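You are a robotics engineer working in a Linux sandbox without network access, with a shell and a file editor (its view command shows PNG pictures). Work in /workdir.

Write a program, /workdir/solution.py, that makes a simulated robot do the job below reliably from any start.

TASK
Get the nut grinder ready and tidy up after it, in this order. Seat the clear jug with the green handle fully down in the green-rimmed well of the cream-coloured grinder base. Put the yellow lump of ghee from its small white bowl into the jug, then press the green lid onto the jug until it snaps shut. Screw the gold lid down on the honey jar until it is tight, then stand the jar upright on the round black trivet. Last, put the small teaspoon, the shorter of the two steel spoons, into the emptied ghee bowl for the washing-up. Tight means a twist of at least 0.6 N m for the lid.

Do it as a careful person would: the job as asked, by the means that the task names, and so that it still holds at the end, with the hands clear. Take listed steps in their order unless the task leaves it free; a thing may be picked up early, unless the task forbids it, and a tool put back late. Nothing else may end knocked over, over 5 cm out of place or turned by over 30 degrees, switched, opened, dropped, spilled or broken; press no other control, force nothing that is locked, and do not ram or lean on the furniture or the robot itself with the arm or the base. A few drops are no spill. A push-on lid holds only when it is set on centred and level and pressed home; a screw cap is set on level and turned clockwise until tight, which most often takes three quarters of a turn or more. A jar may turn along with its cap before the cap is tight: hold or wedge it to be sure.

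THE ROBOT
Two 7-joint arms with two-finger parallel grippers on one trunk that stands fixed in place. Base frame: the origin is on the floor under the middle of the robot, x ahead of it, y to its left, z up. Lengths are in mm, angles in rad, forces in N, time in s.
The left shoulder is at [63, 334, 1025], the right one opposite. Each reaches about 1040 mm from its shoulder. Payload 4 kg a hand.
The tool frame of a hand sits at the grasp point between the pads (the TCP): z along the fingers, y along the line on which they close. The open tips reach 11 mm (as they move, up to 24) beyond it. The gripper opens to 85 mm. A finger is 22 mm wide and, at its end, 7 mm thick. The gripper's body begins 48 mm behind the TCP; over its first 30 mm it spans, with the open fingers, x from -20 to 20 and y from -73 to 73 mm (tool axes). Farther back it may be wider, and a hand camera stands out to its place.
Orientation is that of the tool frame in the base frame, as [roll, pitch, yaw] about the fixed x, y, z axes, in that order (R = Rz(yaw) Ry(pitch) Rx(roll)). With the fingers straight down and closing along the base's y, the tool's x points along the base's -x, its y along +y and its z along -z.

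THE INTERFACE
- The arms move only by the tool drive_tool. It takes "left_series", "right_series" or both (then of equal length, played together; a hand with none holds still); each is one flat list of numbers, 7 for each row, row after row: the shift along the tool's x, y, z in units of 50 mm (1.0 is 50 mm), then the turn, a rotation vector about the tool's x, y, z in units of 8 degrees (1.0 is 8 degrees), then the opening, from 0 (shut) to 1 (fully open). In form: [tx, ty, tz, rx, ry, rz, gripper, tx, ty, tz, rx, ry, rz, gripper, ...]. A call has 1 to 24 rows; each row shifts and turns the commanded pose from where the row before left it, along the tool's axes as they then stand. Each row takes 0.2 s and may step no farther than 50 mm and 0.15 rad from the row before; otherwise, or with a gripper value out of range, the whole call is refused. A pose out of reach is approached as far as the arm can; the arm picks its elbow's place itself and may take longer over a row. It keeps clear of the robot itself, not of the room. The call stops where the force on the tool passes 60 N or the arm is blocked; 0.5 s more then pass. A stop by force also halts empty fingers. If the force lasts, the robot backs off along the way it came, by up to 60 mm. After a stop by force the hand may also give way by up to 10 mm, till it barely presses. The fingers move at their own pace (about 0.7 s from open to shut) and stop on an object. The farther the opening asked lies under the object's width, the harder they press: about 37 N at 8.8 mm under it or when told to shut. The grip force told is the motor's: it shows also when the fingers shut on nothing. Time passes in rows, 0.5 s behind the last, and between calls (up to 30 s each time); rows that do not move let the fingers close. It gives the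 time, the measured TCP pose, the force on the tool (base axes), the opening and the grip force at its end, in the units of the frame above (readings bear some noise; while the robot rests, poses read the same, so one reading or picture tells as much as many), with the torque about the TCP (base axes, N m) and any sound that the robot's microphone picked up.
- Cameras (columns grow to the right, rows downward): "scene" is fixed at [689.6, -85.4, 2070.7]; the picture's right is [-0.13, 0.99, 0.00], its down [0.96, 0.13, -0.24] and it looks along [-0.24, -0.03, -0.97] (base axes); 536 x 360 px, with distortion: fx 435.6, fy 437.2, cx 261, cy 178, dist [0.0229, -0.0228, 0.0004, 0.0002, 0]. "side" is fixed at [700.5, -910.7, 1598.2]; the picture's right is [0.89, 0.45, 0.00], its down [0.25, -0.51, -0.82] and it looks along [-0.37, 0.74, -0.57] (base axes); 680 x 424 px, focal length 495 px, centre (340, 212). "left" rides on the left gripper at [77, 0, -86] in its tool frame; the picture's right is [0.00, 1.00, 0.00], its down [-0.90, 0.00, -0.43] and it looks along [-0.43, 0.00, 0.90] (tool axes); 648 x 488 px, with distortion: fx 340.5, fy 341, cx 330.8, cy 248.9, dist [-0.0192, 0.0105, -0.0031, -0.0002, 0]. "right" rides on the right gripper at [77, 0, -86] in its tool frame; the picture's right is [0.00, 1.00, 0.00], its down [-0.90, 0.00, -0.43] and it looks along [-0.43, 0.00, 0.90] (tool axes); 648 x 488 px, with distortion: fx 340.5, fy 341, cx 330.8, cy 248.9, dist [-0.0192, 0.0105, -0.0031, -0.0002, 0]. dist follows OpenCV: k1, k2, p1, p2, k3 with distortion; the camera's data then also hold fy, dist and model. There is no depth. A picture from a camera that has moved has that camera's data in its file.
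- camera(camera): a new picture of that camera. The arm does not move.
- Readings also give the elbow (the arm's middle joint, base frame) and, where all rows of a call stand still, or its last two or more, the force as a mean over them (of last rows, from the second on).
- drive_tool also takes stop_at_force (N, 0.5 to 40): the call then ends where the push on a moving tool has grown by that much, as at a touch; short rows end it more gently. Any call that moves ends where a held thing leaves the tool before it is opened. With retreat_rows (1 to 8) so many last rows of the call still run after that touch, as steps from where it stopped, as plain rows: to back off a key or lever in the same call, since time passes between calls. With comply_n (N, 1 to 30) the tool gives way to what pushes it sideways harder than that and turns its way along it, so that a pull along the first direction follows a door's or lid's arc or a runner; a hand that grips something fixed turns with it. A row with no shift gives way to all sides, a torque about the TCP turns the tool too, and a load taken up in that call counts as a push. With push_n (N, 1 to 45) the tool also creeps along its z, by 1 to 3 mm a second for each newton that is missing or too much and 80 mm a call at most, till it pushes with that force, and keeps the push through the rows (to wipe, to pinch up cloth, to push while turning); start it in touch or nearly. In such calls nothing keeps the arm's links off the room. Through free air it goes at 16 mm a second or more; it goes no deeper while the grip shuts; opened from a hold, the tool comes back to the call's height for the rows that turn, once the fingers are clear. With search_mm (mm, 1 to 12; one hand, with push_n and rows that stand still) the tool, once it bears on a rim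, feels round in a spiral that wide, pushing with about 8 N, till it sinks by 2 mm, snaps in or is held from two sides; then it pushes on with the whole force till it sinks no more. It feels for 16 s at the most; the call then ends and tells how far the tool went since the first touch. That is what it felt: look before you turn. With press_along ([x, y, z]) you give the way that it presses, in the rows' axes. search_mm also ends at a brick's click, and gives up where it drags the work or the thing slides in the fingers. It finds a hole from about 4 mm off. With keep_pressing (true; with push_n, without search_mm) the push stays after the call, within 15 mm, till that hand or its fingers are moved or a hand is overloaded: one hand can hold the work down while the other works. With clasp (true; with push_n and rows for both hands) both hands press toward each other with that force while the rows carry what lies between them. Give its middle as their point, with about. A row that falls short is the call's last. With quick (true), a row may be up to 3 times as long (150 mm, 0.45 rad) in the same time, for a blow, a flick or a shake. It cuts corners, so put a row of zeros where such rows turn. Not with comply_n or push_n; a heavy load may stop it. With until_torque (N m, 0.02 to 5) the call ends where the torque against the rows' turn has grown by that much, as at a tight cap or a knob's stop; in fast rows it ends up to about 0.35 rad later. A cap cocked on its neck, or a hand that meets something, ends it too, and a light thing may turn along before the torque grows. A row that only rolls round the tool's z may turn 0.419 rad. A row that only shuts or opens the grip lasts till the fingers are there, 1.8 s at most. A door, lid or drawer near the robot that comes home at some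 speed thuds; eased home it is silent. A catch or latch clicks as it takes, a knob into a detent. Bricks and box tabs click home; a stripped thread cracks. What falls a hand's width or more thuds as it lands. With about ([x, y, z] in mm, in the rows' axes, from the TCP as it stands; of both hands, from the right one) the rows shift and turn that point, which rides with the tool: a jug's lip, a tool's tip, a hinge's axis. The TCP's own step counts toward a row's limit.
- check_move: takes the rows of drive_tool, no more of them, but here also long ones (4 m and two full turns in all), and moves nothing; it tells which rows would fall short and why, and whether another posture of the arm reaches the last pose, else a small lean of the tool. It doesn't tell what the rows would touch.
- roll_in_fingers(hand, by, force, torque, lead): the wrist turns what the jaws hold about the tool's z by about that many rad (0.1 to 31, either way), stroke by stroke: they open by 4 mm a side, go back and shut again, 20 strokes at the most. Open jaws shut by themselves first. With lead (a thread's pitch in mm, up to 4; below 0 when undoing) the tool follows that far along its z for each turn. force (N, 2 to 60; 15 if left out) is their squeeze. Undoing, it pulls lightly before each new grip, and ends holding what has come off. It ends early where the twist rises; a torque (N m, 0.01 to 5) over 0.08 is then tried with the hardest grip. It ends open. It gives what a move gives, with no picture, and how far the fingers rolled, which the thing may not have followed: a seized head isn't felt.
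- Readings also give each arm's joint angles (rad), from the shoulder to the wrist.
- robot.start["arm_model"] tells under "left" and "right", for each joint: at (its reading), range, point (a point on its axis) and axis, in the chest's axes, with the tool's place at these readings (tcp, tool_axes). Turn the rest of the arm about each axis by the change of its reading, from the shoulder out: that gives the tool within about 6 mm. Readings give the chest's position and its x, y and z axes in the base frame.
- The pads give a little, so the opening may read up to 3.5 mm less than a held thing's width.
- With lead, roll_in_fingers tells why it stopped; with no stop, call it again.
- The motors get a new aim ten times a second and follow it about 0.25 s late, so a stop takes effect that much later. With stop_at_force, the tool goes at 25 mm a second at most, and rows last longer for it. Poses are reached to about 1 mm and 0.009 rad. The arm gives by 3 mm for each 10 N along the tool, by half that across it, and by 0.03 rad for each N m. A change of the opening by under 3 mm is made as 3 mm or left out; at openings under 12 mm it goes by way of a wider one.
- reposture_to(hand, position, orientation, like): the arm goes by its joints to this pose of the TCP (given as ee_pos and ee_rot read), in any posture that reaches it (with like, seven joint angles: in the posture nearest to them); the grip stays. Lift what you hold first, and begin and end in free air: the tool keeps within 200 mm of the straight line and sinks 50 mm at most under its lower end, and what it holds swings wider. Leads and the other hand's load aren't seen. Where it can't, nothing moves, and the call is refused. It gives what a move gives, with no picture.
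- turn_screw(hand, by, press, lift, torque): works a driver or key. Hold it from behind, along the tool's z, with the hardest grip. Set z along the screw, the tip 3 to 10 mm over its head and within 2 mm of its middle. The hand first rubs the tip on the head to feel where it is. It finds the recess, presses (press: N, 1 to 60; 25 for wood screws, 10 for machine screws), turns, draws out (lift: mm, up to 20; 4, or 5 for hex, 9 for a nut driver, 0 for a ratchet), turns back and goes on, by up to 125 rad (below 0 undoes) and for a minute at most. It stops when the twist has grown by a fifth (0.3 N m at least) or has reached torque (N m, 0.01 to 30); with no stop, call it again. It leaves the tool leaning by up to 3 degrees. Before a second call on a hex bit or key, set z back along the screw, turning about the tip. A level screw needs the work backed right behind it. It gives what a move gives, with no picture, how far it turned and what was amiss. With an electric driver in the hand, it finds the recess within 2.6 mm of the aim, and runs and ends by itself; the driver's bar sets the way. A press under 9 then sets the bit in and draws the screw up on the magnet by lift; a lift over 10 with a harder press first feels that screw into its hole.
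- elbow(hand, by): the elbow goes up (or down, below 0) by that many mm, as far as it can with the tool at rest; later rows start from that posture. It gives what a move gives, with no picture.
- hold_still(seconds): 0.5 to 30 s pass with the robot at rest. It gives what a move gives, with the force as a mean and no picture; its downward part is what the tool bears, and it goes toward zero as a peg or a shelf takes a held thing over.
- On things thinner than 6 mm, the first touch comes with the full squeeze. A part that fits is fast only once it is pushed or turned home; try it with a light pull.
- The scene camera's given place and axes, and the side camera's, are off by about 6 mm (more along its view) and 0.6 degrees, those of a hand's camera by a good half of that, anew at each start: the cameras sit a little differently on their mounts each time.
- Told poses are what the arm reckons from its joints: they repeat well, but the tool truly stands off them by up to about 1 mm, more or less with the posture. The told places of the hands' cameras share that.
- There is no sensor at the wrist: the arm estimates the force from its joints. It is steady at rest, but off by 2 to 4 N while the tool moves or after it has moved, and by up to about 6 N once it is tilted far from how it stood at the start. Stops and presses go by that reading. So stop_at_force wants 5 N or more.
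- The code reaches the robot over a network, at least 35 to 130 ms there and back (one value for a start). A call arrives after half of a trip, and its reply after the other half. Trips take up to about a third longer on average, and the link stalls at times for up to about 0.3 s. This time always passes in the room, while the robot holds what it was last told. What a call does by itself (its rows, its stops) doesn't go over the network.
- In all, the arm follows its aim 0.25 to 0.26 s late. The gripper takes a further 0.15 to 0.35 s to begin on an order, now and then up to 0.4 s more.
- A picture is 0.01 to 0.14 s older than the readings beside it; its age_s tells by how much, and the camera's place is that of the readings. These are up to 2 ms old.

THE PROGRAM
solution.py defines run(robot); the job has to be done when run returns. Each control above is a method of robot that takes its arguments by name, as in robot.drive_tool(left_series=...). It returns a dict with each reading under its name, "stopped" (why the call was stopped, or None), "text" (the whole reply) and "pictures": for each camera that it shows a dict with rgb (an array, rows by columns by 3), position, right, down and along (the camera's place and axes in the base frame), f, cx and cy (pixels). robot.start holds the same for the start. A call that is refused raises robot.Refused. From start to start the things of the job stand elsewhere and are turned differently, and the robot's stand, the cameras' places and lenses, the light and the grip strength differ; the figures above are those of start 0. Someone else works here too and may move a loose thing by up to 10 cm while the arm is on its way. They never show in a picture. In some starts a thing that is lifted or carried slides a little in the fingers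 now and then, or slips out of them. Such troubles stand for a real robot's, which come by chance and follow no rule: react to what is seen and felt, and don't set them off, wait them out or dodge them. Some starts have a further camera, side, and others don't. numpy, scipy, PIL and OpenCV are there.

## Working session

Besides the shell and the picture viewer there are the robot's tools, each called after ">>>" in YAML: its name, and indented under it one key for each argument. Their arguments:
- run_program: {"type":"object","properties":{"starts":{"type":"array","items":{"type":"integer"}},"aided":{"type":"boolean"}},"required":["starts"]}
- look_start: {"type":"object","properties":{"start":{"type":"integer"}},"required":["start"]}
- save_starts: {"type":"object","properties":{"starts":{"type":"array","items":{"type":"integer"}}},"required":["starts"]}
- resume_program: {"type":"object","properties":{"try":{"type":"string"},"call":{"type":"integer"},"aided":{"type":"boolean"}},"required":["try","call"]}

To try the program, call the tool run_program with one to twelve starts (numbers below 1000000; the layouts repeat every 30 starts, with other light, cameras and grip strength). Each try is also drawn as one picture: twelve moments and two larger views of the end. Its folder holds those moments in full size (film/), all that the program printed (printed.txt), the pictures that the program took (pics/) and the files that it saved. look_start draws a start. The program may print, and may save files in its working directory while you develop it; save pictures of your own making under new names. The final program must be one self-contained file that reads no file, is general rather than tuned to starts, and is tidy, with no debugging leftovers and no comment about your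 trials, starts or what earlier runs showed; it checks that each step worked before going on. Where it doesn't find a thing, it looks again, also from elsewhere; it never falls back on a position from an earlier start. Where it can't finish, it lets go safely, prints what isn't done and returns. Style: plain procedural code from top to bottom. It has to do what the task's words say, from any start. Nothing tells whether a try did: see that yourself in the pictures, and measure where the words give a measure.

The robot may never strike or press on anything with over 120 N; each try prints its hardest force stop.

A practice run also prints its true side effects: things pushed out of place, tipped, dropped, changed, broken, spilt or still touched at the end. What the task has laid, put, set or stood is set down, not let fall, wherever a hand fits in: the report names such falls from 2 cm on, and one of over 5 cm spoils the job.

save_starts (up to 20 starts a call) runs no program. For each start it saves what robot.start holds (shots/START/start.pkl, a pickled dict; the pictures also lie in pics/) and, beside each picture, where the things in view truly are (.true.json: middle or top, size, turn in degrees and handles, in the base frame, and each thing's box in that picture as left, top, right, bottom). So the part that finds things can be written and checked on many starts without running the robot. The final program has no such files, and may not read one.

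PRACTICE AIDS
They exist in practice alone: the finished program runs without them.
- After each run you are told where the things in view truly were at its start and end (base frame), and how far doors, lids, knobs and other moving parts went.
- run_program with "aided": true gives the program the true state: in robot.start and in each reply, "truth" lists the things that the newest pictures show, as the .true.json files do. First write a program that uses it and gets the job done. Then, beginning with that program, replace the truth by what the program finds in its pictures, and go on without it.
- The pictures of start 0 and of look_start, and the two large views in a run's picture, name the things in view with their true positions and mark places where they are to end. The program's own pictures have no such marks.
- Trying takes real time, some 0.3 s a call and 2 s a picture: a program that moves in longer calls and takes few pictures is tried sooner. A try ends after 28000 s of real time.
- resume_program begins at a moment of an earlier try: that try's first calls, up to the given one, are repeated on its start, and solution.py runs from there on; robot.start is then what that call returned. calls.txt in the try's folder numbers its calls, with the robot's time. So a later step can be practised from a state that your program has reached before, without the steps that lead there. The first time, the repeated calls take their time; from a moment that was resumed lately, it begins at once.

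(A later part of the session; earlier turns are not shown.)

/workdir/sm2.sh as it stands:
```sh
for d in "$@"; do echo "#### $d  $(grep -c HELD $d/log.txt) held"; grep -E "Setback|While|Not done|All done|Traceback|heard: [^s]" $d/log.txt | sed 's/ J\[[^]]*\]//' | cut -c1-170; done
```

```bash
cd /workdir; for s in 338 339; do echo "#### $s"; awk '/===== add_ghee/{p=1} /===== close_jug/{p=0} p' runs/045_start$s/log.txt | sed 's/ J\[[^]]*\]//' | cut -c1-170; done
```

```text
#### 338
===== add_ghee
102.4 r n9 [349.4, -460.6, 1199.5] F[-1.6, -1.0, 0.4] w84.7 f0.0 tw-0.04 
105.8 l n13 [402.4, -105.7, 1172.2] F[0.7, -1.3, -0.7] w85.1 f0.0 tw-0.24 
  FIT look #21 jug [ 429.  -138.7] foot 74 turn 166 score 1.29 err [0.  0.5]
107.1 l n2 [358.7, -50.2, 1170.9] F[2.3, -2.8, 0.6] w85.1 f0.0 tw-0.14 
  FIT survey #22 jug [ 428.9 -138.7] foot 74 turn 165 score 1.20 err [-0.1  0.5]
  FIT close #22 jug [ 428.8 -138.7] foot 74 turn 162 score 1.22 err [-0.2  0.6]
  AREA yellow 1
  PLACES ghee err [2, 210, 210, 285]
116.0 l n10 [491.2, 333.7, 1172.6] F[1.5, -1.1, 0.9] w85.1 f0.0 tw-0.07 
  FIT look #23 ghee [535.7 335. ] foot 0 turn 0 score 1.76 err [ 1.7 -0. ]
  FIT look #23 bowl [535.3 335.4] foot 0 turn 0 score 1.19 err [0.3 0.4]
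117.7 l n3 [535.5, 335.0, 1165.4] F[2.2, -1.3, 2.2] w58.3 f0.0 tw-0.11 
125.4 l n9 [536.1, 335.0, 984.5] F[3.2, 0.6, 3.6] w58.3 f0.1 tw-0.21 
  FIT close #24 ghee [536.7 334.8] foot 0 turn 0 score 1.48 err [ 2.7 -0.2]
128.5 l n11 [535.6, 334.8, 935.5] F[2.0, -1.3, 1.7] w57.6 f0.0 tw-0.08 ['stopped in row 11 (left hand): the force on the tool changed by as much as was asked; the command
129.3 l n1 [535.5, 334.7, 936.8] F[2.4, -1.8, 0.2] w58.3 f0.0 tw-0.08 
  FIT close #25 ghee [542.  337.1] foot 0 turn 0 score 1.16 err [8.  1.1]
130.7 l n1 [535.5, 334.7, 937.0] F[2.3, -1.8, 0.4] w54.3 f0.0 tw-0.09 
131.6 l n1 [535.7, 334.6, 935.2] F[2.3, -1.5, 3.8] w54.3 f0.8 tw-0.10 
132.7 l n1 [535.7, 334.6, 935.3] F[3.1, -1.9, 4.2] w50.7 f2.8 tw-0.12 
133.5 l n1 [536.0, 334.8, 934.3] F[2.0, -1.4, 4.8] w50.4 f2.4 tw-0.12 
135.0 l n1 [536.4, 334.9, 933.1] F[2.5, -0.7, 2.8] w44.1 f2.6 tw-0.15 
136.4 l n1 [535.7, 335.2, 933.2] F[3.5, -1.5, 1.6] w42.8 f3.9 tw-0.14 
138.0 l n1 [535.8, 335.2, 933.2] F[3.4, -0.4, 3.7] w41.6 f2.1 tw-0.13 
139.8 l n1 [536.0, 335.0, 934.1] F[2.6, 0.5, 6.0] w32.9 f12.7 tw-0.10 
140.6 l n5 [535.4, 334.9, 947.1] F[2.9, -0.9, 0.2] w38.4 f0.1 tw-0.08 ['stopped in row 2 (left hand): the held thing left the tool; the commanded pose is now the measured
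141.5 l n1 [535.5, 334.9, 947.2] F[3.0, -0.8, 0.2] w34.4 f0.5 tw-0.07 
Setback while trying to put the ghee into the jug: stopped in row 2 (left hand): the held thing left the tool; the commanded pose is now the measured one
142.9 l n4 [535.3, 335.7, 1006.8] F[2.2, -0.9, 0.7] w34.4 f0.1 tw-0.09 
144.2 l n4 [535.1, 335.3, 1165.1] F[3.2, -1.0, -0.4] w34.4 f0.1 tw-0.14 
146.1 l n6 [349.5, 459.8, 1199.9] F[3.2, -1.5, 1.5] w34.4 f0.0 tw-0.08 
===== add_ghee
149.9 l n13 [402.8, -103.8, 1173.2] F[3.8, -2.7, 1.1] w85.1 f0.1 tw-0.07 
  FIT look #26 jug [ 429.2 -138.9] foot 74 turn 166 score 1.29 err [0.2 0.3]
152.0 l n2 [359.4, -50.2, 1172.9] F[4.7, -2.1, 0.4] w85.1 f0.1 tw-0.09 
  FIT survey #27 jug [ 428.9 -138.8] foot 74 turn 165 score 1.21 err [-0.1  0.4]
  FIT close #27 jug [ 428.7 -138.7] foot 74 turn 162 score 1.24 err [-0.2  0.5]
  AREA yellow 2
155.1 l n10 [493.4, 335.4, 1172.7] F[2.4, -0.9, 1.0] w85.1 f0.0 tw-0.14 
  FIT look #28 ghee [536.7 335.1] foot 0 turn 0 score 1.60 err [1.7 0.1]
  FIT look #28 bowl [535.6 335.3] foot 0 turn 0 score 1.37 err [0.6 0.3]
156.9 l n3 [535.8, 334.6, 1164.8] F[2.6, -2.0, 0.7] w58.3 f0.0 tw-0.04 
164.6 l n9 [536.7, 334.6, 984.4] F[2.3, -0.1, 2.5] w58.3 f0.1 tw-0.04 
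  FIT close #29 ghee [537.3 335.1] foot 0 turn 0 score 1.54 err [2.3 0.1]
167.7 l n11 [536.4, 335.0, 936.0] F[1.2, -1.9, 1.5] w57.6 f0.1 tw-0.05 ['stopped in row 11 (left hand): the force on the tool changed by as much as was asked; the command
168.4 l n1 [536.2, 335.0, 937.0] F[2.8, -0.5, 1.2] w58.3 f0.1 tw-0.03 
  FIT close #30 ghee [537.2 334.8] foot 0 turn 0 score 1.38 err [ 2.2 -0.2]
169.8 l n1 [536.2, 335.0, 937.2] F[2.7, -0.5, 1.3] w54.3 f0.1 tw-0.02 
170.6 l n1 [536.5, 334.9, 934.8] F[3.0, -2.1, 0.6] w54.3 f0.0 tw-0.09 
171.8 l n1 [536.5, 334.9, 934.9] F[2.9, -2.1, 0.4] w51.1 f0.1 tw-0.10 
172.6 l n1 [536.7, 335.2, 933.8] F[3.9, -0.5, 4.4] w51.1 f0.3 tw-0.10 
174.2 l n1 [536.5, 335.2, 933.4] F[2.4, -0.4, 1.9] w48.5 f0.0 tw-0.13 
176.0 l n1 [536.5, 335.3, 933.3] F[2.8, -0.4, 1.5] w45.2 f0.0 tw-0.12 
177.2 l n1 [536.5, 335.3, 933.3] F[2.8, -0.4, 1.5] w41.2 f0.0 tw-0.13 
178.5 l n1 [536.5, 335.3, 933.3] F[2.8, -0.4, 1.5] w38.4 f0.1 tw-0.13 
179.7 l n1 [536.5, 335.2, 933.4] F[2.8, -0.5, 1.6] w35.1 f0.6 tw-0.13 
182.0 l n1 [536.0, 335.2, 932.4] F[1.7, 0.5, 3.1] w33.6 f1.2 tw-0.06 ['stopped in row 1 (left hand): the held thing left the tool; the commanded pose is now the measured 
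182.8 l n1 [536.2, 335.3, 933.2] F[1.4, -0.3, 3.1] w25.6 f21.1 tw-0.03 
183.8 l n5 [536.8, 335.1, 960.6] F[2.5, -1.9, -1.6] w28.3 f0.0 tw0.05 ['stopped in row 4 (left hand): the held thing left the tool; the commanded pose is now the measured
184.6 l n1 [536.9, 335.2, 960.3] F[3.3, -2.2, -1.6] w24.3 f0.1 tw0.03 
Setback while trying to put the ghee into the jug: stopped in row 4 (left hand): the held thing left the tool; the commanded pose is now the measured one
186.1 l n4 [536.3, 335.1, 1021.0] F[2.6, -0.2, -1.9] w24.3 f0.1 tw-0.03 
187.4 l n4 [535.9, 334.4, 1164.7] F[4.3, -0.9, 0.6] w24.3 f0.1 tw-0.01 
189.9 l n6 [350.7, 459.8, 1199.3] F[2.2, -1.5, 1.8] w24.3 f0.1 tw-0.17 
===== add_ghee
193.0 l n13 [401.8, -106.6, 1171.9] F[1.7, -1.5, 2.2] w85.1 f0.2 tw-0.10 
  FIT look #31 jug [ 429.2 -138.9] foot 74 turn 166 score 1.28 err [0.3 0.3]
194.4 l n2 [359.4, -49.9, 1172.1] F[3.9, -2.3, 0.8] w85.1 f0.1 tw-0.09 
  FIT survey #32 jug [ 428.9 -138.8] foot 74 turn 165 score 1.19 err [-0.1  0.4]
  FIT close #32 jug [ 428.6 -138.6] foot 74 turn 162 score 1.22 err [-0.4  0.6]
  AREA yellow 0
198.2 l n10 [493.1, 332.9, 1172.0] F[3.9, -2.3, 1.3] w85.1 f0.1 tw-0.08 
  FIT look #33 ghee [549.9 334.4] foot 0 turn 0 score 1.35 err [13.9 -1.6]
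  FIT look #33 bowl [535.4 335.6] foot 0 turn 0 score 1.47 err [-0.6  0.6]
201.2 l n3 [549.5, 333.3, 1164.2] F[2.8, 0.1, 1.3] w58.0 f0.1 tw-0.08 
208.9 l n9 [548.4, 333.9, 983.9] F[1.3, -0.7, 0.9] w58.0 f0.1 tw-0.12 
  FIT close #34 ghee [542.9 336.4] foot 0 turn 0 score 1.18 err [6.9 0.4]
211.7 l n11 [549.3, 334.2, 942.6] F[1.9, -0.3, 0.8] w58.0 f0.0 tw-0.03 ['stopped in row 11 (left hand): the force on the tool changed by as much as was asked; the command
212.5 l n1 [549.3, 334.2, 943.3] F[1.7, -0.8, -0.2] w58.0 f0.1 tw-0.05 
  FIT close #35 ghee [556.7 334.3] foot 0 turn 0 score 1.01 err [18.7 -0.7]
214.0 l n1 [549.3, 334.3, 943.5] F[1.7, -0.8, -0.3] w55.3 f0.2 tw-0.04 
214.7 l n1 [549.3, 334.2, 941.3] F[2.6, 0.4, 1.9] w55.3 f0.0 tw-0.06 
216.4 l n1 [549.3, 334.1, 941.2] F[2.8, 0.2, 1.3] w52.1 f0.0 tw-0.06 
217.2 l n1 [549.5, 334.3, 940.2] F[0.8, -0.3, 3.7] w52.1 f0.1 tw-0.08 
219.2 l n1 [549.1, 334.4, 939.0] F[1.2, -1.0, 1.6] w48.8 f0.2 tw-0.08 
220.8 l n1 [549.0, 334.3, 939.0] F[1.2, -1.1, 1.4] w44.8 f0.0 tw-0.10 
222.3 l n1 [549.0, 334.3, 939.0] F[1.2, -1.1, 1.4] w40.9 f0.0 tw-0.09 
223.6 l n1 [549.0, 334.3, 939.0] F[1.2, -1.1, 1.4] w38.0 f0.1 tw-0.09 
224.8 l n1 [549.0, 334.3, 939.0] F[1.2, -1.1, 1.4] w34.8 f0.1 tw-0.09 
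226.0 l n1 [549.1, 334.3, 939.0] F[1.2, -1.2, 1.4] w31.2 f0.7 tw-0.10 
227.2 l n1 [549.1, 334.3, 939.2] F[1.4, -1.3, 1.7] w27.9 f2.3 tw-0.09 
228.8 l n1 [549.1, 334.2, 938.6] F[2.9, -1.5, 2.2] w27.2 f0.0 tw-0.07 ['stopped in row 1 (left hand): the held thing left the tool; the commanded pose is now the measured
229.8 l n1 [549.2, 334.2, 938.7] F[3.0, -1.5, 2.5] w22.4 f2.7 tw-0.08 
231.5 l n1 [549.2, 334.1, 939.0] F[2.2, -1.5, 4.4] w19.6 f8.7 tw-0.09 
233.1 l n5 [549.4, 334.3, 984.7] F[2.6, -1.3, 0.1] w19.6 f8.1 tw-0.02 
235.0 l n7 [548.9, 334.4, 1139.5] F[0.0, -1.8, -1.1] w19.6 f8.6 tw-0.05 
239.5 l n20 [427.8, -138.9, 1140.5] F[2.2, 0.0, 1.2] w19.6 f8.1 tw-0.14 
  FIT close #36 jug [ 429.3 -139. ] foot 74 turn 133 score 0.89 err [0.4 0.2]
241.0 l n4 [428.4, -138.7, 1088.0] F[2.5, -0.2, 0.4] w19.6 f7.9 tw-0.14 
242.9 l n7 [429.1, -138.6, 1055.4] F[1.6, -4.3, 0.5] w19.6 f8.7 tw-0.16 
244.3 l n1 [429.3, -138.6, 1055.3] F[3.0, 0.1, 0.2] w50.4 f0.1 tw-0.13 
245.6 l n1 [429.3, -138.6, 1055.3] F[3.0, 0.2, 0.1] w35.5 f0.0 tw-0.12 
247.4 l n6 [428.7, -138.9, 1164.7] F[3.7, -0.6, 0.1] w35.5 f0.0 tw-0.11 
===== add_ghee
249.0 l n2 [402.1, -105.0, 1173.3] F[3.2, 0.2, 1.3] w85.1 f0.1 tw-0.13 
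  FIT look #37 jug [ 429.  -138.6] foot 74 turn 166 score 1.29 err [0.1 0.7]
250.4 l n2 [358.6, -49.7, 1172.9] F[3.9, -2.9, 1.4] w85.1 f0.0 tw-0.07 
  FIT survey #38 jug [ 428.8 -138.5] foot 74 turn 165 score 1.20 err [-0.1  0.7]
  FIT close #38 jug [ 428.7 -138.5] foot 74 turn 162 score 1.22 err [-0.3  0.7]
  AREA yellow 1132
#### 339
===== add_ghee
102.0 r n9 [350.5, -460.1, 1199.5] F[0.2, -0.2, 0.1] w85.2 f0.0 tw0.01 
105.2 l n13 [403.4, -106.0, 1172.3] F[-0.4, 1.1, 0.0] w85.2 f0.1 tw0.00 
  FIT look #21 jug [ 429.2 -140.3] foot 74 turn 165 score 1.21 err [-1.7  0.2]
106.5 l n2 [360.8, -50.6, 1171.9] F[0.5, 0.6, -0.9] w85.2 f0.1 tw0.04 
  FIT survey #22 jug [ 429.2 -140.2] foot 74 turn 164 score 1.15 err [-1.6  0.4]
  FIT close #22 jug [ 429.2 -140. ] foot 74 turn 161 score 1.22 err [-1.6  0.6]
  AREA yellow 0
  PLACES ghee err [2, 204, 219, 111]
116.0 l n10 [492.5, 332.4, 1172.6] F[0.3, -0.3, -0.1] w85.2 f0.0 tw0.02 
  FIT look #23 ghee [535.3 334.3] foot 0 turn 0 score 1.75 err [ 1.3 -0.7]
  FIT look #23 bowl [534.2 334.8] foot 0 turn 0 score 1.28 err [-0.8 -0.2]
118.5 l n3 [535.4, 334.9, 1164.7] F[-0.5, 0.5, -0.4] w58.4 f0.0 tw0.01 
126.2 l n9 [535.5, 334.3, 985.1] F[-0.2, 2.0, -0.2] w58.4 f0.1 tw0.05 
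  FIT close #24 ghee [536.8 334.1] foot 0 turn 0 score 1.60 err [ 2.8 -0.9]
129.5 l n12 [535.9, 334.6, 936.0] F[-0.5, 0.5, 0.3] w58.0 f0.1 tw0.03 ['stopped in row 12 (left hand): the force on the tool changed by as much as was asked; the commande
130.3 l n1 [535.0, 333.5, 937.5] F[0.6, 1.8, -1.5] w58.4 f0.1 tw0.04 
  FIT close #25 ghee [542.3 333.3] foot 0 turn 0 score 1.40 err [ 8.3 -1.7]
131.7 l n1 [535.1, 333.5, 937.6] F[0.7, 1.7, -1.5] w54.3 f0.0 tw0.05 
132.4 l n1 [535.2, 333.7, 936.0] F[0.5, 1.4, 0.4] w54.3 f0.8 tw0.05 
133.4 l n1 [535.3, 333.7, 935.5] F[0.3, 0.8, 1.4] w50.4 f3.4 tw0.04 
134.1 l n1 [535.5, 333.5, 934.7] F[-0.8, 1.1, 2.9] w50.4 f2.7 tw0.05 
135.7 l n1 [535.5, 333.9, 933.5] F[-0.2, 0.7, 0.9] w48.8 f0.0 tw0.07 ['stopped in row 1 (left hand): the held thing left the tool; the commanded pose is now the measured 
136.8 l n1 [535.5, 333.8, 933.5] F[0.1, 0.6, 0.4] w44.5 f0.4 tw0.07 
138.5 l n1 [535.6, 333.8, 933.4] F[0.2, 0.9, 0.1] w41.2 f0.1 tw0.05 ['stopped in row 1 (left hand): the held thing left the tool; the commanded pose is now the measured o
139.8 l n1 [535.6, 333.7, 933.5] F[0.4, 0.6, 0.2] w38.0 f0.6 tw0.04 
141.5 l n1 [535.8, 333.7, 933.2] F[0.5, 1.6, -0.2] w34.8 f0.1 tw0.08 ['stopped in row 1 (left hand): the held thing left the tool; the commanded pose is now the measured 
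142.7 l n1 [535.8, 333.6, 933.2] F[0.5, 1.5, -0.1] w31.6 f0.3 tw0.07 
143.9 l n1 [535.8, 333.5, 934.4] F[0.1, 1.2, 0.4] w25.2 f25.2 tw0.09 
145.0 l n5 [535.8, 334.5, 958.3] F[-0.4, 1.3, -1.6] w28.3 f0.1 tw0.03 ['stopped in row 3 (left hand): the held thing left the tool; the commanded pose is now the measured
145.8 l n1 [535.8, 334.4, 958.3] F[-0.3, 1.2, -1.8] w24.4 f0.2 tw0.04 
Setback while trying to put the ghee into the jug: stopped in row 3 (left hand): the held thing left the tool; the commanded pose is now the measured one
146.9 l n3 [535.0, 334.7, 1018.1] F[0.2, 2.0, -2.2] w24.4 f0.0 tw0.03 
148.2 l n4 [535.3, 335.0, 1165.4] F[-0.1, 0.6, -2.1] w24.4 f0.1 tw0.08 
150.1 l n6 [349.5, 460.5, 1200.5] F[-0.3, 0.3, -1.3] w24.4 f0.0 tw-0.02 
===== add_ghee
154.0 l n13 [403.9, -104.8, 1174.2] F[0.3, -0.1, -0.9] w85.2 f0.0 tw-0.06 
  FIT look #26 jug [ 429.3 -140.1] foot 74 turn 165 score 1.21 err [-1.6  0.5]
156.1 l n2 [360.3, -51.1, 1173.1] F[1.0, 1.5, 0.2] w85.2 f0.0 tw0.00 
  FIT survey #27 jug [ 429.2 -140.2] foot 74 turn 164 score 1.17 err [-1.6  0.4]
  FIT close #27 jug [ 429.1 -140.3] foot 74 turn 161 score 1.22 err [-1.7  0.3]
  AREA yellow 0
159.2 l n10 [492.4, 334.3, 1173.2] F[1.1, -0.1, 0.0] w85.2 f0.0 tw-0.05 
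  FIT look #28 ghee [552. 332.] foot 0 turn 0 score 1.31 err [16. -3.]
160.3 l n1 [509.7, 332.4, 1173.1] F[-0.3, 0.6, 1.2] w85.2 f0.1 tw-0.01 
  FIT look #29 ghee [552.1 331.7] foot 0 turn 0 score 1.33 err [16.1 -3.3]
  FIT look #29 bowl [534.4 334.3] foot 0 turn 0 score 1.46 err [-0.6  0.3]
162.2 l n3 [552.2, 332.3, 1164.7] F[0.0, 1.4, -0.6] w58.0 f0.0 tw0.00 
170.1 l n9 [551.7, 332.0, 984.3] F[-0.6, 1.0, 1.5] w58.0 f0.0 tw-0.03 
  FIT close #30 ghee [548.  333.9] foot 0 turn 0 score 1.20 err [12.  -1.1]
173.2 l n11 [552.0, 332.3, 939.0] F[-0.4, 1.6, -0.8] w58.0 f0.0 tw0.03 ['stopped in row 11 (left hand): the force on the tool changed by as much as was asked; the command
173.9 l n1 [551.7, 332.0, 940.2] F[-1.7, 1.3, -0.6] w57.6 f0.0 tw0.05 
  FIT close #31 ghee [559.1 332.1] foot 0 turn 0 score 1.12 err [17.1 -1.9]
175.0 l n1 [551.7, 332.2, 940.8] F[-0.5, 1.1, -0.2] w52.4 f0.1 tw0.05 
176.3 l n1 [552.1, 331.9, 938.9] F[-0.6, 1.5, 1.9] w54.3 f0.1 tw0.04 
177.8 l n1 [551.7, 331.7, 938.7] F[-0.6, 1.3, -0.2] w51.6 f0.1 tw0.01 
178.5 l n1 [551.9, 331.6, 938.3] F[-0.9, 1.2, 3.4] w51.6 f0.1 tw-0.00 
180.3 l n1 [551.9, 332.0, 937.3] F[-0.9, 0.7, 2.6] w48.8 f0.2 tw-0.01 
181.9 l n1 [551.4, 332.2, 936.7] F[-0.5, -0.2, 3.5] w46.4 f1.8 tw0.03 
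182.7 l n1 [551.4, 332.2, 936.8] F[-0.6, -0.4, 1.6] w42.0 f0.2 tw0.02 
184.3 l n1 [551.2, 332.2, 936.6] F[0.5, 0.6, 2.6] w38.0 f0.2 tw0.01 
186.6 l n1 [551.5, 332.0, 936.1] F[0.2, 0.7, 0.9] w30.8 f0.7 tw0.01 
187.4 l n1 [551.4, 332.0, 936.1] F[0.4, 0.6, 0.8] w30.8 f0.6 tw0.00 
188.5 l n1 [551.0, 332.2, 936.3] F[0.3, 0.8, -0.9] w26.8 f3.1 tw-0.00 
189.7 l n1 [551.2, 332.2, 936.3] F[-0.3, 1.1, -0.4] w24.8 f4.3 tw0.01 
191.6 l n1 [551.3, 331.8, 935.3] F[0.2, 1.1, -0.7] w23.7 f1.3 tw0.01 ['stopped in row 1 (left hand): the held thing left the tool; the commanded pose is now the measured 
192.6 l n1 [551.4, 331.8, 935.6] F[0.4, 1.5, -0.3] w18.9 f8.0 tw0.01 
194.6 l n5 [551.6, 332.1, 981.6] F[-0.3, 0.3, -2.6] w18.9 f5.9 tw-0.02 
196.6 l n7 [551.8, 332.7, 1140.1] F[0.7, 0.8, -1.8] w18.9 f6.0 tw0.03 
201.4 l n20 [429.6, -140.2, 1141.0] F[-0.2, 1.3, -0.1] w18.9 f6.0 tw0.00 
  FIT close #32 jug [ 430.  -140.3] foot 74 turn 122 score 0.94 err [-0.9  0.3]
203.1 l n4 [429.3, -139.9, 1088.6] F[-1.1, 0.6, -1.2] w18.9 f6.7 tw-0.01 
205.0 l n7 [429.7, -139.8, 1055.7] F[-0.2, 0.6, -0.2] w18.9 f6.2 tw-0.03 
206.2 l n1 [429.6, -139.8, 1055.9] F[0.2, 0.9, 0.3] w49.7 f0.0 tw0.03 
207.3 l n1 [429.6, -139.9, 1055.2] F[0.9, 0.8, 0.1] w34.8 f0.0 tw0.01 
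209.1 l n6 [428.7, -140.4, 1165.7] F[-0.3, 0.4, -2.7] w34.8 f0.1 tw-0.02 
===== add_ghee
211.0 l n2 [403.4, -106.8, 1173.4] F[0.4, 0.2, -1.1] w84.8 f0.0 tw0.04 
  FIT look #33 jug [ 429.4 -140. ] foot 74 turn 165 score 1.19 err [-1.4  0.6]
212.4 l n2 [359.7, -51.3, 1172.8] F[1.1, 0.8, -0.2] w84.8 f0.0 tw0.03 
  FIT survey #34 jug [ 429.2 -140. ] foot 74 turn 164 score 1.15 err [-1.6  0.6]
  FIT close #34 jug [ 429. -140.] foot 74 turn 161 score 1.18 err [-1.9  0.6]
  AREA yellow 1003
```

```bash
cd /workdir; cp dev/final.py dev/final_v6.py; cp dev/final.py solution.py; python -m pyflakes solution.py 2>&1 | head; grep -n "open(\|truth\|pickle" solution.py; awk 'length>125' solution.py | wc -l; rm -rf runs/032_* runs/036_* runs/037_*
```

```text
python3.13: No module named pyflakes
385:    """Whether a fit of the ghee is in truth the gold lid or a wooden tool, or one of the teaspoon the long spoon."""
0
```

>>> run_program:
  starts: [5010,5011,5012,5013,5014,5015,5016,5017,5018,5019]

```text
start 5010: the program ran to its end; ended at 700 s after 375 calls; force stops 0; side effects: none; picture: runs/046_start5010/film.png
truly, at the start (base frame, mm): grinder jug middle [570.0, -378.0, 955.0], turned 90.0 degrees; grinder well top [480.0, -190.0, 973.0], turned 90.0 degrees; ghee lump middle [584.0, 285.0, 919.0]; honey jar middle [486.0, -28.0, 948.0], turned 128.0 degrees; trivet middle [400.0, 341.0, 909.0], turned -114.0 degrees; teaspoon middle [630.0, -230.0, 907.0], turned 90.0 degrees; ghee bowl middle [585.0, 285.0, 925.0], turned 90.0 degrees; lid middle [460.0, 110.0, 907.0], turned 90.0 degrees; nut grinder plug middle [387.0, -380.0, 978.0], turned 90.0 degrees; side plate middle [480.0, -600.0, 910.0], turned 90.0 degrees; pumpkin seed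 bowl middle [590.0, 169.0, 925.0], turned 90.0 degrees; cashew bowl middle [646.0, 68.0, 925.0], turned 90.0 degrees; nut grinder middle [493.0, -190.0, 944.0], turned 90.0 degrees; date middle [674.0, 179.0, 947.0], turned 87.0 degrees; date middle [657.0, 213.0, 941.0], turned 90.0 degrees; date middle [674.0, 157.0, 936.0], turned 113.0 degrees
truly, at the end (base frame, mm): grinder jug middle [459.0, -185.0, 1029.0], turned 166.0 degrees; grinder well top [480.0, -190.0, 973.0], turned 90.0 degrees; ghee lump middle [499.0, -168.0, 1000.0]; honey jar middle [400.0, 341.0, 966.0], turned 114.0 degrees; trivet middle [400.0, 341.0, 909.0], turned -114.0 degrees; teaspoon middle [617.0, 311.0, 942.0], turned -138.0 degrees; ghee bowl middle [586.0, 287.0, 925.0], turned 78.0 degrees; lid middle [400.0, 341.0, 1011.0], turned 110.0 degrees; nut grinder plug middle [387.0, -380.0, 978.0], turned 90.0 degrees; grinder lid middle [480.0, -191.0, 1093.0], turned 82.0 degrees; nut grinder cord middle [422.0, -328.0, 910.0]; side plate middle [480.0, -600.0, 910.0], turned 90.0 degrees; grinder beater middle [478.0, -190.0, 990.0], turned to -1.1 degrees (shut 0.0, open 360.0); nut grinder middle [493.0, -190.0, 944.0], turned 90.0 degrees; wooden spatula middle [640.0, 495.0, 906.0], turned 178.0 degrees; pulse key middle [569.0, -190.0, 931.0], slid to -0.0 (shut 0.0, open 2.0)
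truly, parts that move: grinder beater turns from 0 (shut) to 360 (open) degrees: 0 at the start, -1.1 to 0 on the way, -1.1 at the end; pulse key slides from 0 (shut) to 2 (open) mm: -0 at the start, -0 to -0 on the way, -0 at the end; kitchen scale tare button slides from 0 (shut) to 2 (open) mm: -0 at the start, -0 to -0 on the way, -0 at the end
Setback while trying to put the teaspoon into the ghee bowl: stopped in row 1 (right hand): the held thing left the tool; the commanded pose is now the measured one
Setback while trying to put the teaspoon into the ghee bowl: the teaspoon is no longer where it was
All done.

start 5011: the program ran to its end; ended at 627 s after 333 calls; force stops 0; side effects: none; picture: runs/046_start5011/film.png
truly, at the start (base frame, mm): grinder jug middle [570.0, -378.0, 955.0], turned 90.0 degrees; grinder well top [480.0, -190.0, 973.0], turned 90.0 degrees; ghee lump middle [584.0, 285.0, 919.0]; honey jar middle [496.0, 27.0, 948.0], turned 170.0 degrees; trivet middle [417.0, 288.0, 909.0], turned -172.0 degrees; teaspoon middle [630.0, -230.0, 907.0], turned 90.0 degrees; ghee bowl middle [585.0, 285.0, 925.0], turned 90.0 degrees; nut grinder plug middle [387.0, -380.0, 978.0], turned 90.0 degrees; nut grinder middle [493.0, -190.0, 944.0], turned 90.0 degrees; nut grinder cord middle [422.0, -328.0, 910.0]; lid middle [460.0, 110.0, 907.0], turned 90.0 degrees; pulse key middle [569.0, -190.0, 931.0], slid to -0.0 (shut 0.0, open 2.0); grinder beater middle [570.0, -398.0, 916.0], turned to 0.0 degrees (shut 0.0, open 360.0); pumpkin seed bowl middle [590.0, 169.0, 925.0], turned 90.0 degrees; cashew bowl middle [646.0, 68.0, 925.0], turned 90.0 degrees; grinder lid middle [620.0, -70.0, 918.0], turned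 90.0 degrees
truly, at the end (base frame, mm): grinder jug middle [459.0, -185.0, 1029.0], turned 167.0 degrees; grinder well top [480.0, -190.0, 973.0], turned 90.0 degrees; ghee lump middle [511.0, -172.0, 1001.0]; honey jar middle [416.0, 289.0, 966.0], turned 156.0 degrees; trivet middle [417.0, 288.0, 909.0], turned -172.0 degrees; teaspoon middle [609.0, 322.0, 942.0], turned -127.0 degrees; ghee bowl middle [586.0, 287.0, 925.0], turned 96.0 degrees; nut grinder plug middle [387.0, -380.0, 978.0], turned 90.0 degrees; lid middle [416.0, 289.0, 1011.0], turned -176.0 degrees; grinder lid middle [479.0, -189.0, 1093.0], turned 83.0 degrees; nut grinder cord middle [422.0, -328.0, 910.0]; side plate middle [480.0, -600.0, 910.0], turned 90.0 degrees; grinder beater middle [478.0, -188.0, 990.0], turned to -22.2 degrees (shut 0.0, open 360.0); nut grinder middle [493.0, -190.0, 944.0], turned 90.0 degrees; wooden spatula middle [640.0, 495.0, 906.0], turned 178.0 degrees; pulse key middle [569.0, -190.0, 931.0], slid to -0.0 (shut 0.0, open 2.0)
truly, parts that move: pulse key slides from 0 (shut) to 2 (open) mm: -0 at the start, -0 to -0 on the way, -0 at the end; grinder beater turns from 0 (shut) to 360 (open) degrees: 0 at the start, -23.4 to 0.1 on the way, -22.2 at the end; kitchen scale tare button slides from 0 (shut) to 2 (open) mm: -0 at the start, -0 to -0 on the way, -0 at the end
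All done.

start 5012: the program ran to its end; ended at 652 s after 343 calls; force stops 0; side effects: none; picture: runs/046_start5012/film.png
truly, at the start (base frame, mm): grinder jug middle [520.0, -278.0, 955.0], turned 90.0 degrees; grinder well top [430.0, -90.0, 973.0], turned 90.0 degrees; ghee lump middle [534.0, 385.0, 919.0]; honey jar middle [295.0, 128.0, 948.0], turned 17.0 degrees; trivet middle [328.0, 392.0, 909.0], turned -80.0 degrees; teaspoon middle [580.0, -130.0, 907.0], turned 90.0 degrees; ghee bowl middle [535.0, 385.0, 925.0], turned 90.0 degrees; nut grinder plug middle [337.0, -280.0, 978.0], turned 90.0 degrees; nut grinder middle [443.0, -90.0, 944.0], turned 90.0 degrees; nut grinder cord middle [372.0, -228.0, 910.0]; pulse key middle [519.0, -90.0, 931.0], slid to -0.0 (shut 0.0, open 2.0); lid middle [410.0, 210.0, 907.0], turned 90.0 degrees; grinder beater middle [520.0, -298.0, 916.0], turned to 0.0 degrees (shut 0.0, open 360.0); pumpkin seed bowl middle [540.0, 269.0, 925.0], turned 90.0 degrees; cashew bowl middle [596.0, 168.0, 925.0], turned 90.0 degrees; grinder lid middle [570.0, 30.0, 918.0], turned 90.0 degrees
truly, at the end (base frame, mm): grinder jug middle [409.0, -85.0, 1029.0], turned 165.0 degrees; grinder well top [430.0, -90.0, 973.0], turned 90.0 degrees; ghee lump middle [453.0, -68.0, 1001.0]; honey jar middle [332.0, 392.0, 966.0], turned 17.0 degrees; trivet middle [328.0, 392.0, 909.0], turned -80.0 degrees; teaspoon middle [562.0, 422.0, 944.0], turned -124.0 degrees; ghee bowl middle [536.0, 384.0, 925.0], turned 90.0 degrees; lid middle [332.0, 392.0, 1011.0], turned 59.0 degrees; nut grinder plug middle [337.0, -280.0, 978.0], turned 90.0 degrees; side plate middle [430.0, -500.0, 910.0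], turned 90.0 degrees; nut grinder cord middle [372.0, -228.0, 910.0]; pumpkin seed bowl middle [540.0, 269.0, 925.0], turned 90.0 degrees; grinder lid middle [430.0, -91.0, 1093.0], turned 88.0 degrees; date middle [607.0, 313.0, 941.0], turned 90.0 degrees; wooden spatula middle [590.0, 595.0, 906.0], turned 178.0 degrees; cardamom bowl middle [636.0, 442.0, 925.0], turned 90.0 degrees
truly, parts that move: pulse key slides from 0 (shut) to 2 (open) mm: -0 at the start, -0 to -0 on the way, -0 at the end; grinder beater turns from 0 (shut) to 360 (open) degrees: 0 at the start, -10.4 to 0 on the way, -10.4 at the end; kitchen scale tare button slides from 0 (shut) to 2 (open) mm: -0 at the start, -0 to -0 on the way, -0 at the end
All done.

start 5013: the program ran to its end; ended at 639 s after 333 calls; force stops 0; side effects: none; picture: runs/046_start5013/film.png
truly, at the start (base frame, mm): grinder jug middle [491.0, -292.0, 955.0], turned 4.0 degrees; grinder well top [430.0, -90.0, 973.0], turned 90.0 degrees; ghee lump middle [534.0, 385.0, 919.0]; honey jar middle [327.0, 194.0, 948.0], turned -82.0 degrees; trivet middle [365.0, 360.0, 909.0], turned 93.0 degrees; teaspoon middle [580.0, -130.0, 907.0], turned 90.0 degrees; ghee bowl middle [535.0, 385.0, 925.0], turned 90.0 degrees; nut grinder plug middle [337.0, -280.0, 978.0], turned 90.0 degrees; nut grinder middle [443.0, -90.0, 944.0], turned 90.0 degrees; lid middle [410.0, 210.0, 907.0], turned 90.0 degrees; nut grinder cord middle [372.0, -228.0, 910.0]; pulse key middle [519.0, -90.0, 931.0], slid to -0.0 (shut 0.0, open 2.0); grinder beater middle [472.0, -293.0, 916.0], turned to 0.0 degrees (shut 0.0, open 360.0); pumpkin seed bowl middle [540.0, 269.0, 925.0], turned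 90.0 degrees; cashew bowl middle [596.0, 168.0, 925.0], turned 90.0 degrees; grinder lid middle [570.0, 30.0, 918.0], turned 90.0 degrees
truly, at the end (base frame, mm): grinder jug middle [410.0, -84.0, 1029.0], turned 166.0 degrees; grinder well top [430.0, -90.0, 973.0], turned 90.0 degrees; ghee lump middle [416.0, -66.0, 1002.0]; honey jar middle [367.0, 359.0, 966.0], turned -79.0 degrees; trivet middle [365.0, 360.0, 909.0], turned 93.0 degrees; teaspoon middle [558.0, 416.0, 941.0], turned -124.0 degrees; ghee bowl middle [536.0, 385.0, 925.0], turned 90.0 degrees; lid middle [367.0, 359.0, 1011.0], turned 97.0 degrees; nut grinder plug middle [337.0, -280.0, 978.0], turned 90.0 degrees; side plate middle [430.0, -500.0, 910.0], turned 90.0 degrees; nut grinder cord middle [372.0, -228.0, 910.0]; pumpkin seed bowl middle [540.0, 269.0, 925.0], turned 90.0 degrees; date middle [607.0, 313.0, 941.0], turned 90.0 degrees; grinder lid middle [431.0, -89.0, 1093.0], turned 88.0 degrees; wooden spatula middle [590.0, 595.0, 906.0], turned 178.0 degrees; cardamom bowl middle [636.0, 442.0, 925.0], turned 90.0 degrees
truly, parts that move: pulse key slides from 0 (shut) to 2 (open) mm: -0 at the start, -0 to -0 on the way, -0 at the end; grinder beater turns from 0 (shut) to 360 (open) degrees: 0 at the start, -0.4 to 0 on the way, -0.4 at the end; kitchen scale tare button slides from 0 (shut) to 2 (open) mm: -0 at the start, -0 to -0 on the way, -0 at the end
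All done.

start 5014: the program ran to its end; ended at 744 s after 389 calls; force stops 0; side effects: none; picture: runs/046_start5014/film.png
truly, at the start (base frame, mm): grinder jug middle [620.0, -328.0, 955.0], turned 90.0 degrees; grinder well top [530.0, -140.0, 973.0], turned 90.0 degrees; ghee lump middle [634.0, 335.0, 919.0]; honey jar middle [434.0, 63.0, 948.0], turned 62.0 degrees; trivet middle [465.0, 366.0, 909.0], turned 98.0 degrees; teaspoon middle [680.0, -180.0, 907.0], turned 90.0 degrees; ghee bowl middle [635.0, 335.0, 925.0], turned 90.0 degrees; nut grinder plug middle [437.0, -330.0, 978.0], turned 90.0 degrees; lid middle [510.0, 160.0, 907.0], turned 90.0 degrees; nut grinder middle [543.0, -140.0, 944.0], turned 90.0 degrees; nut grinder cord middle [472.0, -278.0, 910.0]; pumpkin seed bowl middle [640.0, 219.0, 925.0], turned 90.0 degrees; pulse key middle [619.0, -140.0, 931.0], slid to -0.0 (shut 0.0, open 2.0); cashew bowl middle [696.0, 118.0, 925.0], turned 90.0 degrees; grinder lid middle [670.0, -20.0, 918.0], turned 90.0 degrees
truly, at the end (base frame, mm): grinder jug middle [509.0, -135.0, 1029.0], turned 165.0 degrees; grinder well top [530.0, -140.0, 973.0], turned 90.0 degrees; ghee lump middle [553.0, -120.0, 1000.0]; honey jar middle [467.0, 364.0, 966.0], turned 73.0 degrees; trivet middle [465.0, 366.0, 909.0], turned 98.0 degrees; teaspoon middle [661.0, 360.0, 941.0], turned -130.0 degrees; ghee bowl middle [636.0, 333.0, 925.0], turned 89.0 degrees; lid middle [467.0, 364.0, 1011.0], turned 122.0 degrees; nut grinder plug middle [437.0, -330.0, 978.0], turned 90.0 degrees; side plate middle [530.0, -550.0, 910.0], turned 90.0 degrees; nut grinder cord middle [472.0, -278.0, 910.0]; grinder lid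 middle [530.0, -141.0, 1093.0], turned 85.0 degrees
truly, parts that move: pulse key slides from 0 (shut) to 2 (open) mm: -0 at the start, -0 to -0 on the way, -0 at the end; grinder beater turns from 0 (shut) to 360 (open) degrees: 0 at the start, -6.6 to 0 on the way, -6.6 at the end; kitchen scale tare button slides from 0 (shut) to 2 (open) mm: -0 at the start, -0 to -0 on the way, -0 at the end
Setback while trying to screw the gold lid tight on the honey jar: the jar slid out of the fingers
All done.

start 5015: the program ran to its end; ended at 649 s after 342 calls; force stops 0; side effects: none; picture: runs/046_start5015/film.png
truly, at the start (base frame, mm): grinder jug middle [478.0, -328.0, 955.0], turned 85.0 degrees; grinder well top [430.0, -140.0, 973.0], turned 90.0 degrees; ghee lump middle [534.0, 336.0, 919.0]; honey jar middle [315.0, 29.0, 948.0], turned 118.0 degrees; trivet middle [375.0, 373.0, 909.0], turned 93.0 degrees; teaspoon middle [580.0, -180.0, 907.0], turned 90.0 degrees; ghee bowl middle [535.0, 335.0, 925.0], turned 90.0 degrees; nut grinder plug middle [337.0, -330.0, 978.0], turned 90.0 degrees; nut grinder middle [443.0, -140.0, 944.0], turned 90.0 degrees; lid middle [410.0, 160.0, 907.0], turned 90.0 degrees; nut grinder cord middle [372.0, -278.0, 910.0]; pulse key middle [519.0, -140.0, 931.0], slid to -0.0 (shut 0.0, open 2.0); pumpkin seed bowl middle [540.0, 219.0, 925.0], turned 90.0 degrees; grinder beater middle [476.0, -348.0, 916.0], turned to 0.0 degrees (shut 0.0, open 360.0); cashew bowl middle [596.0, 118.0, 925.0], turned 90.0 degrees; date middle [624.0, 229.0, 947.0], turned 87.0 degrees
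truly, at the end (base frame, mm): grinder jug middle [408.0, -136.0, 1029.0], turned 167.0 degrees; grinder well top [430.0, -140.0, 973.0], turned 90.0 degrees; ghee lump middle [447.0, -113.0, 997.0]; honey jar middle [373.0, 372.0, 966.0], turned 136.0 degrees; trivet middle [375.0, 373.0, 909.0], turned 93.0 degrees; teaspoon middle [558.0, 374.0, 943.0], turned -121.0 degrees; ghee bowl middle [537.0, 336.0, 925.0], turned 96.0 degrees; lid middle [373.0, 372.0, 1011.0], turned 83.0 degrees; nut grinder plug middle [337.0, -330.0, 978.0], turned 90.0 degrees; side plate middle [430.0, -550.0, 910.0], turned 90.0 degrees; nut grinder cord middle [372.0, -278.0, 910.0]; grinder lid middle [429.0, -141.0, 1093.0], turned 85.0 degrees; wooden spatula middle [590.0, 545.0, 906.0], turned 178.0 degrees; grinder beater middle [427.0, -141.0, 990.0], turned to 0.5 degrees (shut 0.0, open 360.0); cardamom bowl middle [636.0, 393.0, 925.0], turned 88.0 degrees; pumpkin seed bowl middle [540.0, 219.0, 925.0], turned 90.0 degrees
truly, parts that move: pulse key slides from 0 (shut) to 2 (open) mm: -0 at the start, -0 to -0 on the way, -0 at the end; grinder beater turns from 0 (shut) to 360 (open) degrees: 0 at the start, 0 to 0.5 on the way, 0.5 at the end; kitchen scale tare button slides from 0 (shut) to 2 (open) mm: -0 at the start, -0 to -0 on the way, -0 at the end
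All done.

start 5016: the program ran to its end; ended at 619 s after 333 calls; force stops 0; side effects: none; picture: runs/046_start5016/film.png
truly, at the start (base frame, mm): grinder jug middle [520.0, -328.0, 955.0], turned 90.0 degrees; grinder well top [430.0, -140.0, 973.0], turned 90.0 degrees; ghee lump middle [534.0, 335.0, 919.0]; honey jar middle [433.0, 23.0, 948.0], turned 31.0 degrees; trivet middle [352.0, 317.0, 909.0], turned -2.0 degrees; teaspoon middle [580.0, -180.0, 907.0], turned 90.0 degrees; ghee bowl middle [535.0, 335.0, 925.0], turned 90.0 degrees; nut grinder middle [443.0, -140.0, 944.0], turned 90.0 degrees; nut grinder plug middle [337.0, -330.0, 978.0], turned 90.0 degrees; lid middle [410.0, 160.0, 907.0], turned 90.0 degrees; nut grinder cord middle [372.0, -278.0, 910.0]; pulse key middle [519.0, -140.0, 931.0], slid to -0.0 (shut 0.0, open 2.0); pumpkin seed bowl middle [540.0, 219.0, 925.0], turned 90.0 degrees; cashew bowl middle [596.0, 118.0, 925.0], turned 90.0 degrees; grinder lid middle [570.0, -20.0, 918.0], turned 90.0 degrees; date middle [624.0, 229.0, 947.0], turned 87.0 degrees
truly, at the end (base frame, mm): grinder jug middle [410.0, -134.0, 1029.0], turned 164.0 degrees; grinder well top [430.0, -140.0, 973.0], turned 90.0 degrees; ghee lump middle [441.0, -120.0, 1003.0]; honey jar middle [354.0, 317.0, 966.0], turned 22.0 degrees; trivet middle [352.0, 317.0, 909.0], turned -2.0 degrees; teaspoon middle [565.0, 366.0, 942.0], turned -135.0 degrees; ghee bowl middle [535.0, 338.0, 925.0], turned 81.0 degrees; lid middle [354.0, 317.0, 1011.0], turned 85.0 degrees; nut grinder plug middle [337.0, -330.0, 978.0], turned 90.0 degrees; side plate middle [430.0, -550.0, 910.0], turned 90.0 degrees; nut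 grinder cord middle [372.0, -278.0, 910.0]; grinder lid middle [431.0, -140.0, 1093.0], turned 86.0 degrees; wooden spatula middle [590.0, 545.0, 906.0], turned 178.0 degrees; grinder beater middle [429.0, -139.0, 990.0], turned to -5.4 degrees (shut 0.0, open 360.0); cardamom bowl middle [636.0, 392.0, 925.0], turned 90.0 degrees; pumpkin seed bowl middle [540.0, 219.0, 925.0], turned 90.0 degrees
truly, parts that move: pulse key slides from 0 (shut) to 2 (open) mm: -0 at the start, -0 to -0 on the way, -0 at the end; grinder beater turns from 0 (shut) to 360 (open) degrees: 0 at the start, -5.4 to 0 on the way, -5.4 at the end; kitchen scale tare button slides from 0 (shut) to 2 (open) mm: -0 at the start, -0 to -0 on the way, -0 at the end
All done.

start 5017: the program ran to its end; ended at 635 s after 336 calls; force stops 0; side effects: none; picture: runs/046_start5017/film.png
truly, at the start (base frame, mm): grinder jug middle [520.0, -328.0, 955.0], turned 90.0 degrees; grinder well top [430.0, -140.0, 973.0], turned 90.0 degrees; ghee lump middle [534.0, 335.0, 919.0]; honey jar middle [295.0, 140.0, 948.0], turned 55.0 degrees; trivet middle [340.0, 335.0, 909.0], turned -38.0 degrees; teaspoon middle [580.0, -180.0, 907.0], turned 90.0 degrees; ghee bowl middle [535.0, 335.0, 925.0], turned 90.0 degrees; nut grinder middle [443.0, -140.0, 944.0], turned 90.0 degrees; nut grinder plug middle [337.0, -330.0, 978.0], turned 90.0 degrees; lid middle [410.0, 160.0, 907.0], turned 90.0 degrees; nut grinder cord middle [372.0, -278.0, 910.0]; pulse key middle [519.0, -140.0, 931.0], slid to -0.0 (shut 0.0, open 2.0); pumpkin seed bowl middle [540.0, 219.0, 925.0], turned 90.0 degrees; cashew bowl middle [596.0, 118.0, 925.0], turned 90.0 degrees; date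 middle [624.0, 229.0, 947.0], turned 87.0 degrees; grinder lid middle [570.0, -20.0, 918.0], turned 90.0 degrees
truly, at the end (base frame, mm): grinder jug middle [409.0, -135.0, 1029.0], turned 166.0 degrees; grinder well top [430.0, -140.0, 973.0], turned 90.0 degrees; ghee lump middle [433.0, -119.0, 1003.0]; honey jar middle [340.0, 334.0, 966.0], turned 55.0 degrees; trivet middle [340.0, 335.0, 909.0], turned -37.0 degrees; teaspoon middle [557.0, 371.0, 942.0], turned -123.0 degrees; ghee bowl middle [536.0, 336.0, 925.0], turned 93.0 degrees; lid middle [340.0, 334.0, 1011.0], turned 69.0 degrees; nut grinder plug middle [337.0, -330.0, 978.0], turned 90.0 degrees; side plate middle [430.0, -550.0, 910.0], turned 90.0 degrees; nut grinder cord middle [372.0, -278.0, 910.0]; grinder lid middle [430.0, -140.0, 1093.0], turned 86.0 degrees; wooden spatula middle [590.0, 545.0, 906.0], turned 178.0 degrees; grinder beater middle [429.0, -140.0, 990.0], turned to -0.5 degrees (shut 0.0, open 360.0); cardamom bowl middle [636.0, 392.0, 925.0], turned 89.0 degrees; pumpkin seed bowl middle [540.0, 219.0, 925.0], turned 90.0 degrees
truly, parts that move: pulse key slides from 0 (shut) to 2 (open) mm: -0 at the start, -0 to -0 on the way, -0 at the end; grinder beater turns from 0 (shut) to 360 (open) degrees: 0 at the start, -0.5 to 0.7 on the way, -0.5 at the end; kitchen scale tare button slides from 0 (shut) to 2 (open) mm: -0 at the start, -0 to -0 on the way, -0 at the end
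All done.

start 5018: the program ran to its end; ended at 658 s after 344 calls; force stops 0; side effects: none; picture: runs/046_start5018/film.png
truly, at the start (base frame, mm): grinder jug middle [520.0, -328.0, 955.0], turned 90.0 degrees; grinder well top [430.0, -140.0, 973.0], turned 90.0 degrees; ghee lump middle [534.0, 336.0, 919.0]; honey jar middle [305.0, -7.0, 948.0], turned -9.0 degrees; trivet middle [330.0, 432.0, 909.0], turned 95.0 degrees; teaspoon middle [580.0, -180.0, 907.0], turned 90.0 degrees; ghee bowl middle [535.0, 335.0, 925.0], turned 90.0 degrees; nut grinder plug middle [337.0, -330.0, 978.0], turned 90.0 degrees; nut grinder middle [443.0, -140.0, 944.0], turned 90.0 degrees; nut grinder cord middle [372.0, -278.0, 910.0]; lid middle [410.0, 160.0, 907.0], turned 90.0 degrees; pulse key middle [519.0, -140.0, 931.0], slid to -0.0 (shut 0.0, open 2.0); pumpkin seed bowl middle [540.0, 219.0, 925.0], turned 90.0 degrees; grinder beater middle [520.0, -348.0, 916.0], turned to 0.0 degrees (shut 0.0, open 360.0); cashew bowl middle [596.0, 118.0, 925.0], turned 90.0 degrees; date middle [624.0, 229.0, 947.0], turned 87.0 degrees
truly, at the end (base frame, mm): grinder jug middle [410.0, -135.0, 1029.0], turned 165.0 degrees; grinder well top [430.0, -140.0, 973.0], turned 90.0 degrees; ghee lump middle [427.0, -141.0, 1018.0]; honey jar middle [327.0, 431.0, 966.0], turned 7.0 degrees; trivet middle [330.0, 432.0, 909.0], turned 95.0 degrees; teaspoon middle [557.0, 371.0, 942.0], turned -120.0 degrees; ghee bowl middle [537.0, 335.0, 925.0], turned 96.0 degrees; lid middle [327.0, 431.0, 1011.0], turned 86.0 degrees; nut grinder plug middle [337.0, -330.0, 978.0], turned 90.0 degrees; side plate middle [430.0, -550.0, 910.0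], turned 90.0 degrees; nut grinder cord middle [372.0, -278.0, 910.0]; grinder lid middle [431.0, -141.0, 1093.0], turned 86.0 degrees; wooden spatula middle [590.0, 545.0, 906.0], turned 178.0 degrees; grinder beater middle [429.0, -140.0, 990.0], turned to -0.1 degrees (shut 0.0, open 360.0); cardamom bowl middle [636.0, 392.0, 925.0], turned 89.0 degrees; pumpkin seed bowl middle [540.0, 219.0, 925.0], turned 90.0 degrees
truly, parts that move: pulse key slides from 0 (shut) to 2 (open) mm: -0 at the start, -0 to -0 on the way, -0 at the end; grinder beater turns from 0 (shut) to 360 (open) degrees: 0 at the start, -0.1 to 0 on the way, -0.1 at the end; kitchen scale tare button slides from 0 (shut) to 2 (open) mm: -0 at the start, -0 to -0 on the way, -0 at the end
All done.

start 5019: the program ran to its end; ended at 639 s after 350 calls; force stops 0; side effects: none; picture: runs/046_start5019/film.png
truly, at the start (base frame, mm): grinder jug middle [520.0, -328.0, 955.0], turned 90.0 degrees; grinder well top [430.0, -140.0, 973.0], turned 90.0 degrees; ghee lump middle [534.0, 335.0, 919.0]; honey jar middle [394.0, 4.0, 948.0], turned -4.0 degrees; trivet middle [345.0, 358.0, 909.0], turned -174.0 degrees; teaspoon middle [580.0, -180.0, 907.0], turned 90.0 degrees; ghee bowl middle [535.0, 335.0, 925.0], turned 90.0 degrees; nut grinder plug middle [337.0, -330.0, 978.0], turned 90.0 degrees; nut grinder middle [443.0, -140.0, 944.0], turned 90.0 degrees; lid middle [410.0, 160.0, 907.0], turned 90.0 degrees; nut grinder cord middle [372.0, -278.0, 910.0]; pulse key middle [519.0, -140.0, 931.0], slid to -0.0 (shut 0.0, open 2.0); pumpkin seed bowl middle [540.0, 219.0, 925.0], turned 90.0 degrees; cashew bowl middle [596.0, 118.0, 925.0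], turned 90.0 degrees; grinder beater middle [520.0, -348.0, 916.0], turned to 0.0 degrees (shut 0.0, open 360.0); date middle [624.0, 229.0, 947.0], turned 87.0 degrees
truly, at the end (base frame, mm): grinder jug middle [410.0, -135.0, 1029.0], turned 165.0 degrees; grinder well top [430.0, -140.0, 973.0], turned 90.0 degrees; ghee lump middle [398.0, -155.0, 1000.0]; honey jar middle [347.0, 357.0, 966.0], turned -2.0 degrees; trivet middle [345.0, 358.0, 909.0], turned -174.0 degrees; teaspoon middle [565.0, 367.0, 943.0], turned -128.0 degrees; ghee bowl middle [537.0, 333.0, 925.0], turned 86.0 degrees; lid middle [347.0, 357.0, 1011.0], turned 71.0 degrees; nut grinder plug middle [337.0, -330.0, 978.0], turned 90.0 degrees; side plate middle [430.0, -550.0, 910.0], turned 90.0 degrees; nut grinder cord middle [372.0, -278.0, 910.0]; grinder lid middle [430.0, -140.0, 1093.0], turned 86.0 degrees; wooden spatula middle [590.0, 545.0, 906.0], turned 178.0 degrees; grinder beater middle [429.0, -139.0, 990.0], turned to -14.0 degrees (shut 0.0, open 360.0); cardamom bowl middle [636.0, 392.0, 925.0], turned 90.0 degrees; pumpkin seed bowl middle [540.0, 219.0, 925.0], turned 88.0 degrees
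truly, parts that move: pulse key slides from 0 (shut) to 2 (open) mm: -0 at the start, -0 to -0 on the way, -0 at the end; grinder beater turns from 0 (shut) to 360 (open) degrees: 0 at the start, -14 to 0 on the way, -14 at the end; kitchen scale tare button slides from 0 (shut) to 2 (open) mm: -0 at the start, -0 to -0 on the way, -0 at the end
Setback while trying to seat the jug in the grinder's well: something bars the way to the jug
All done.
```

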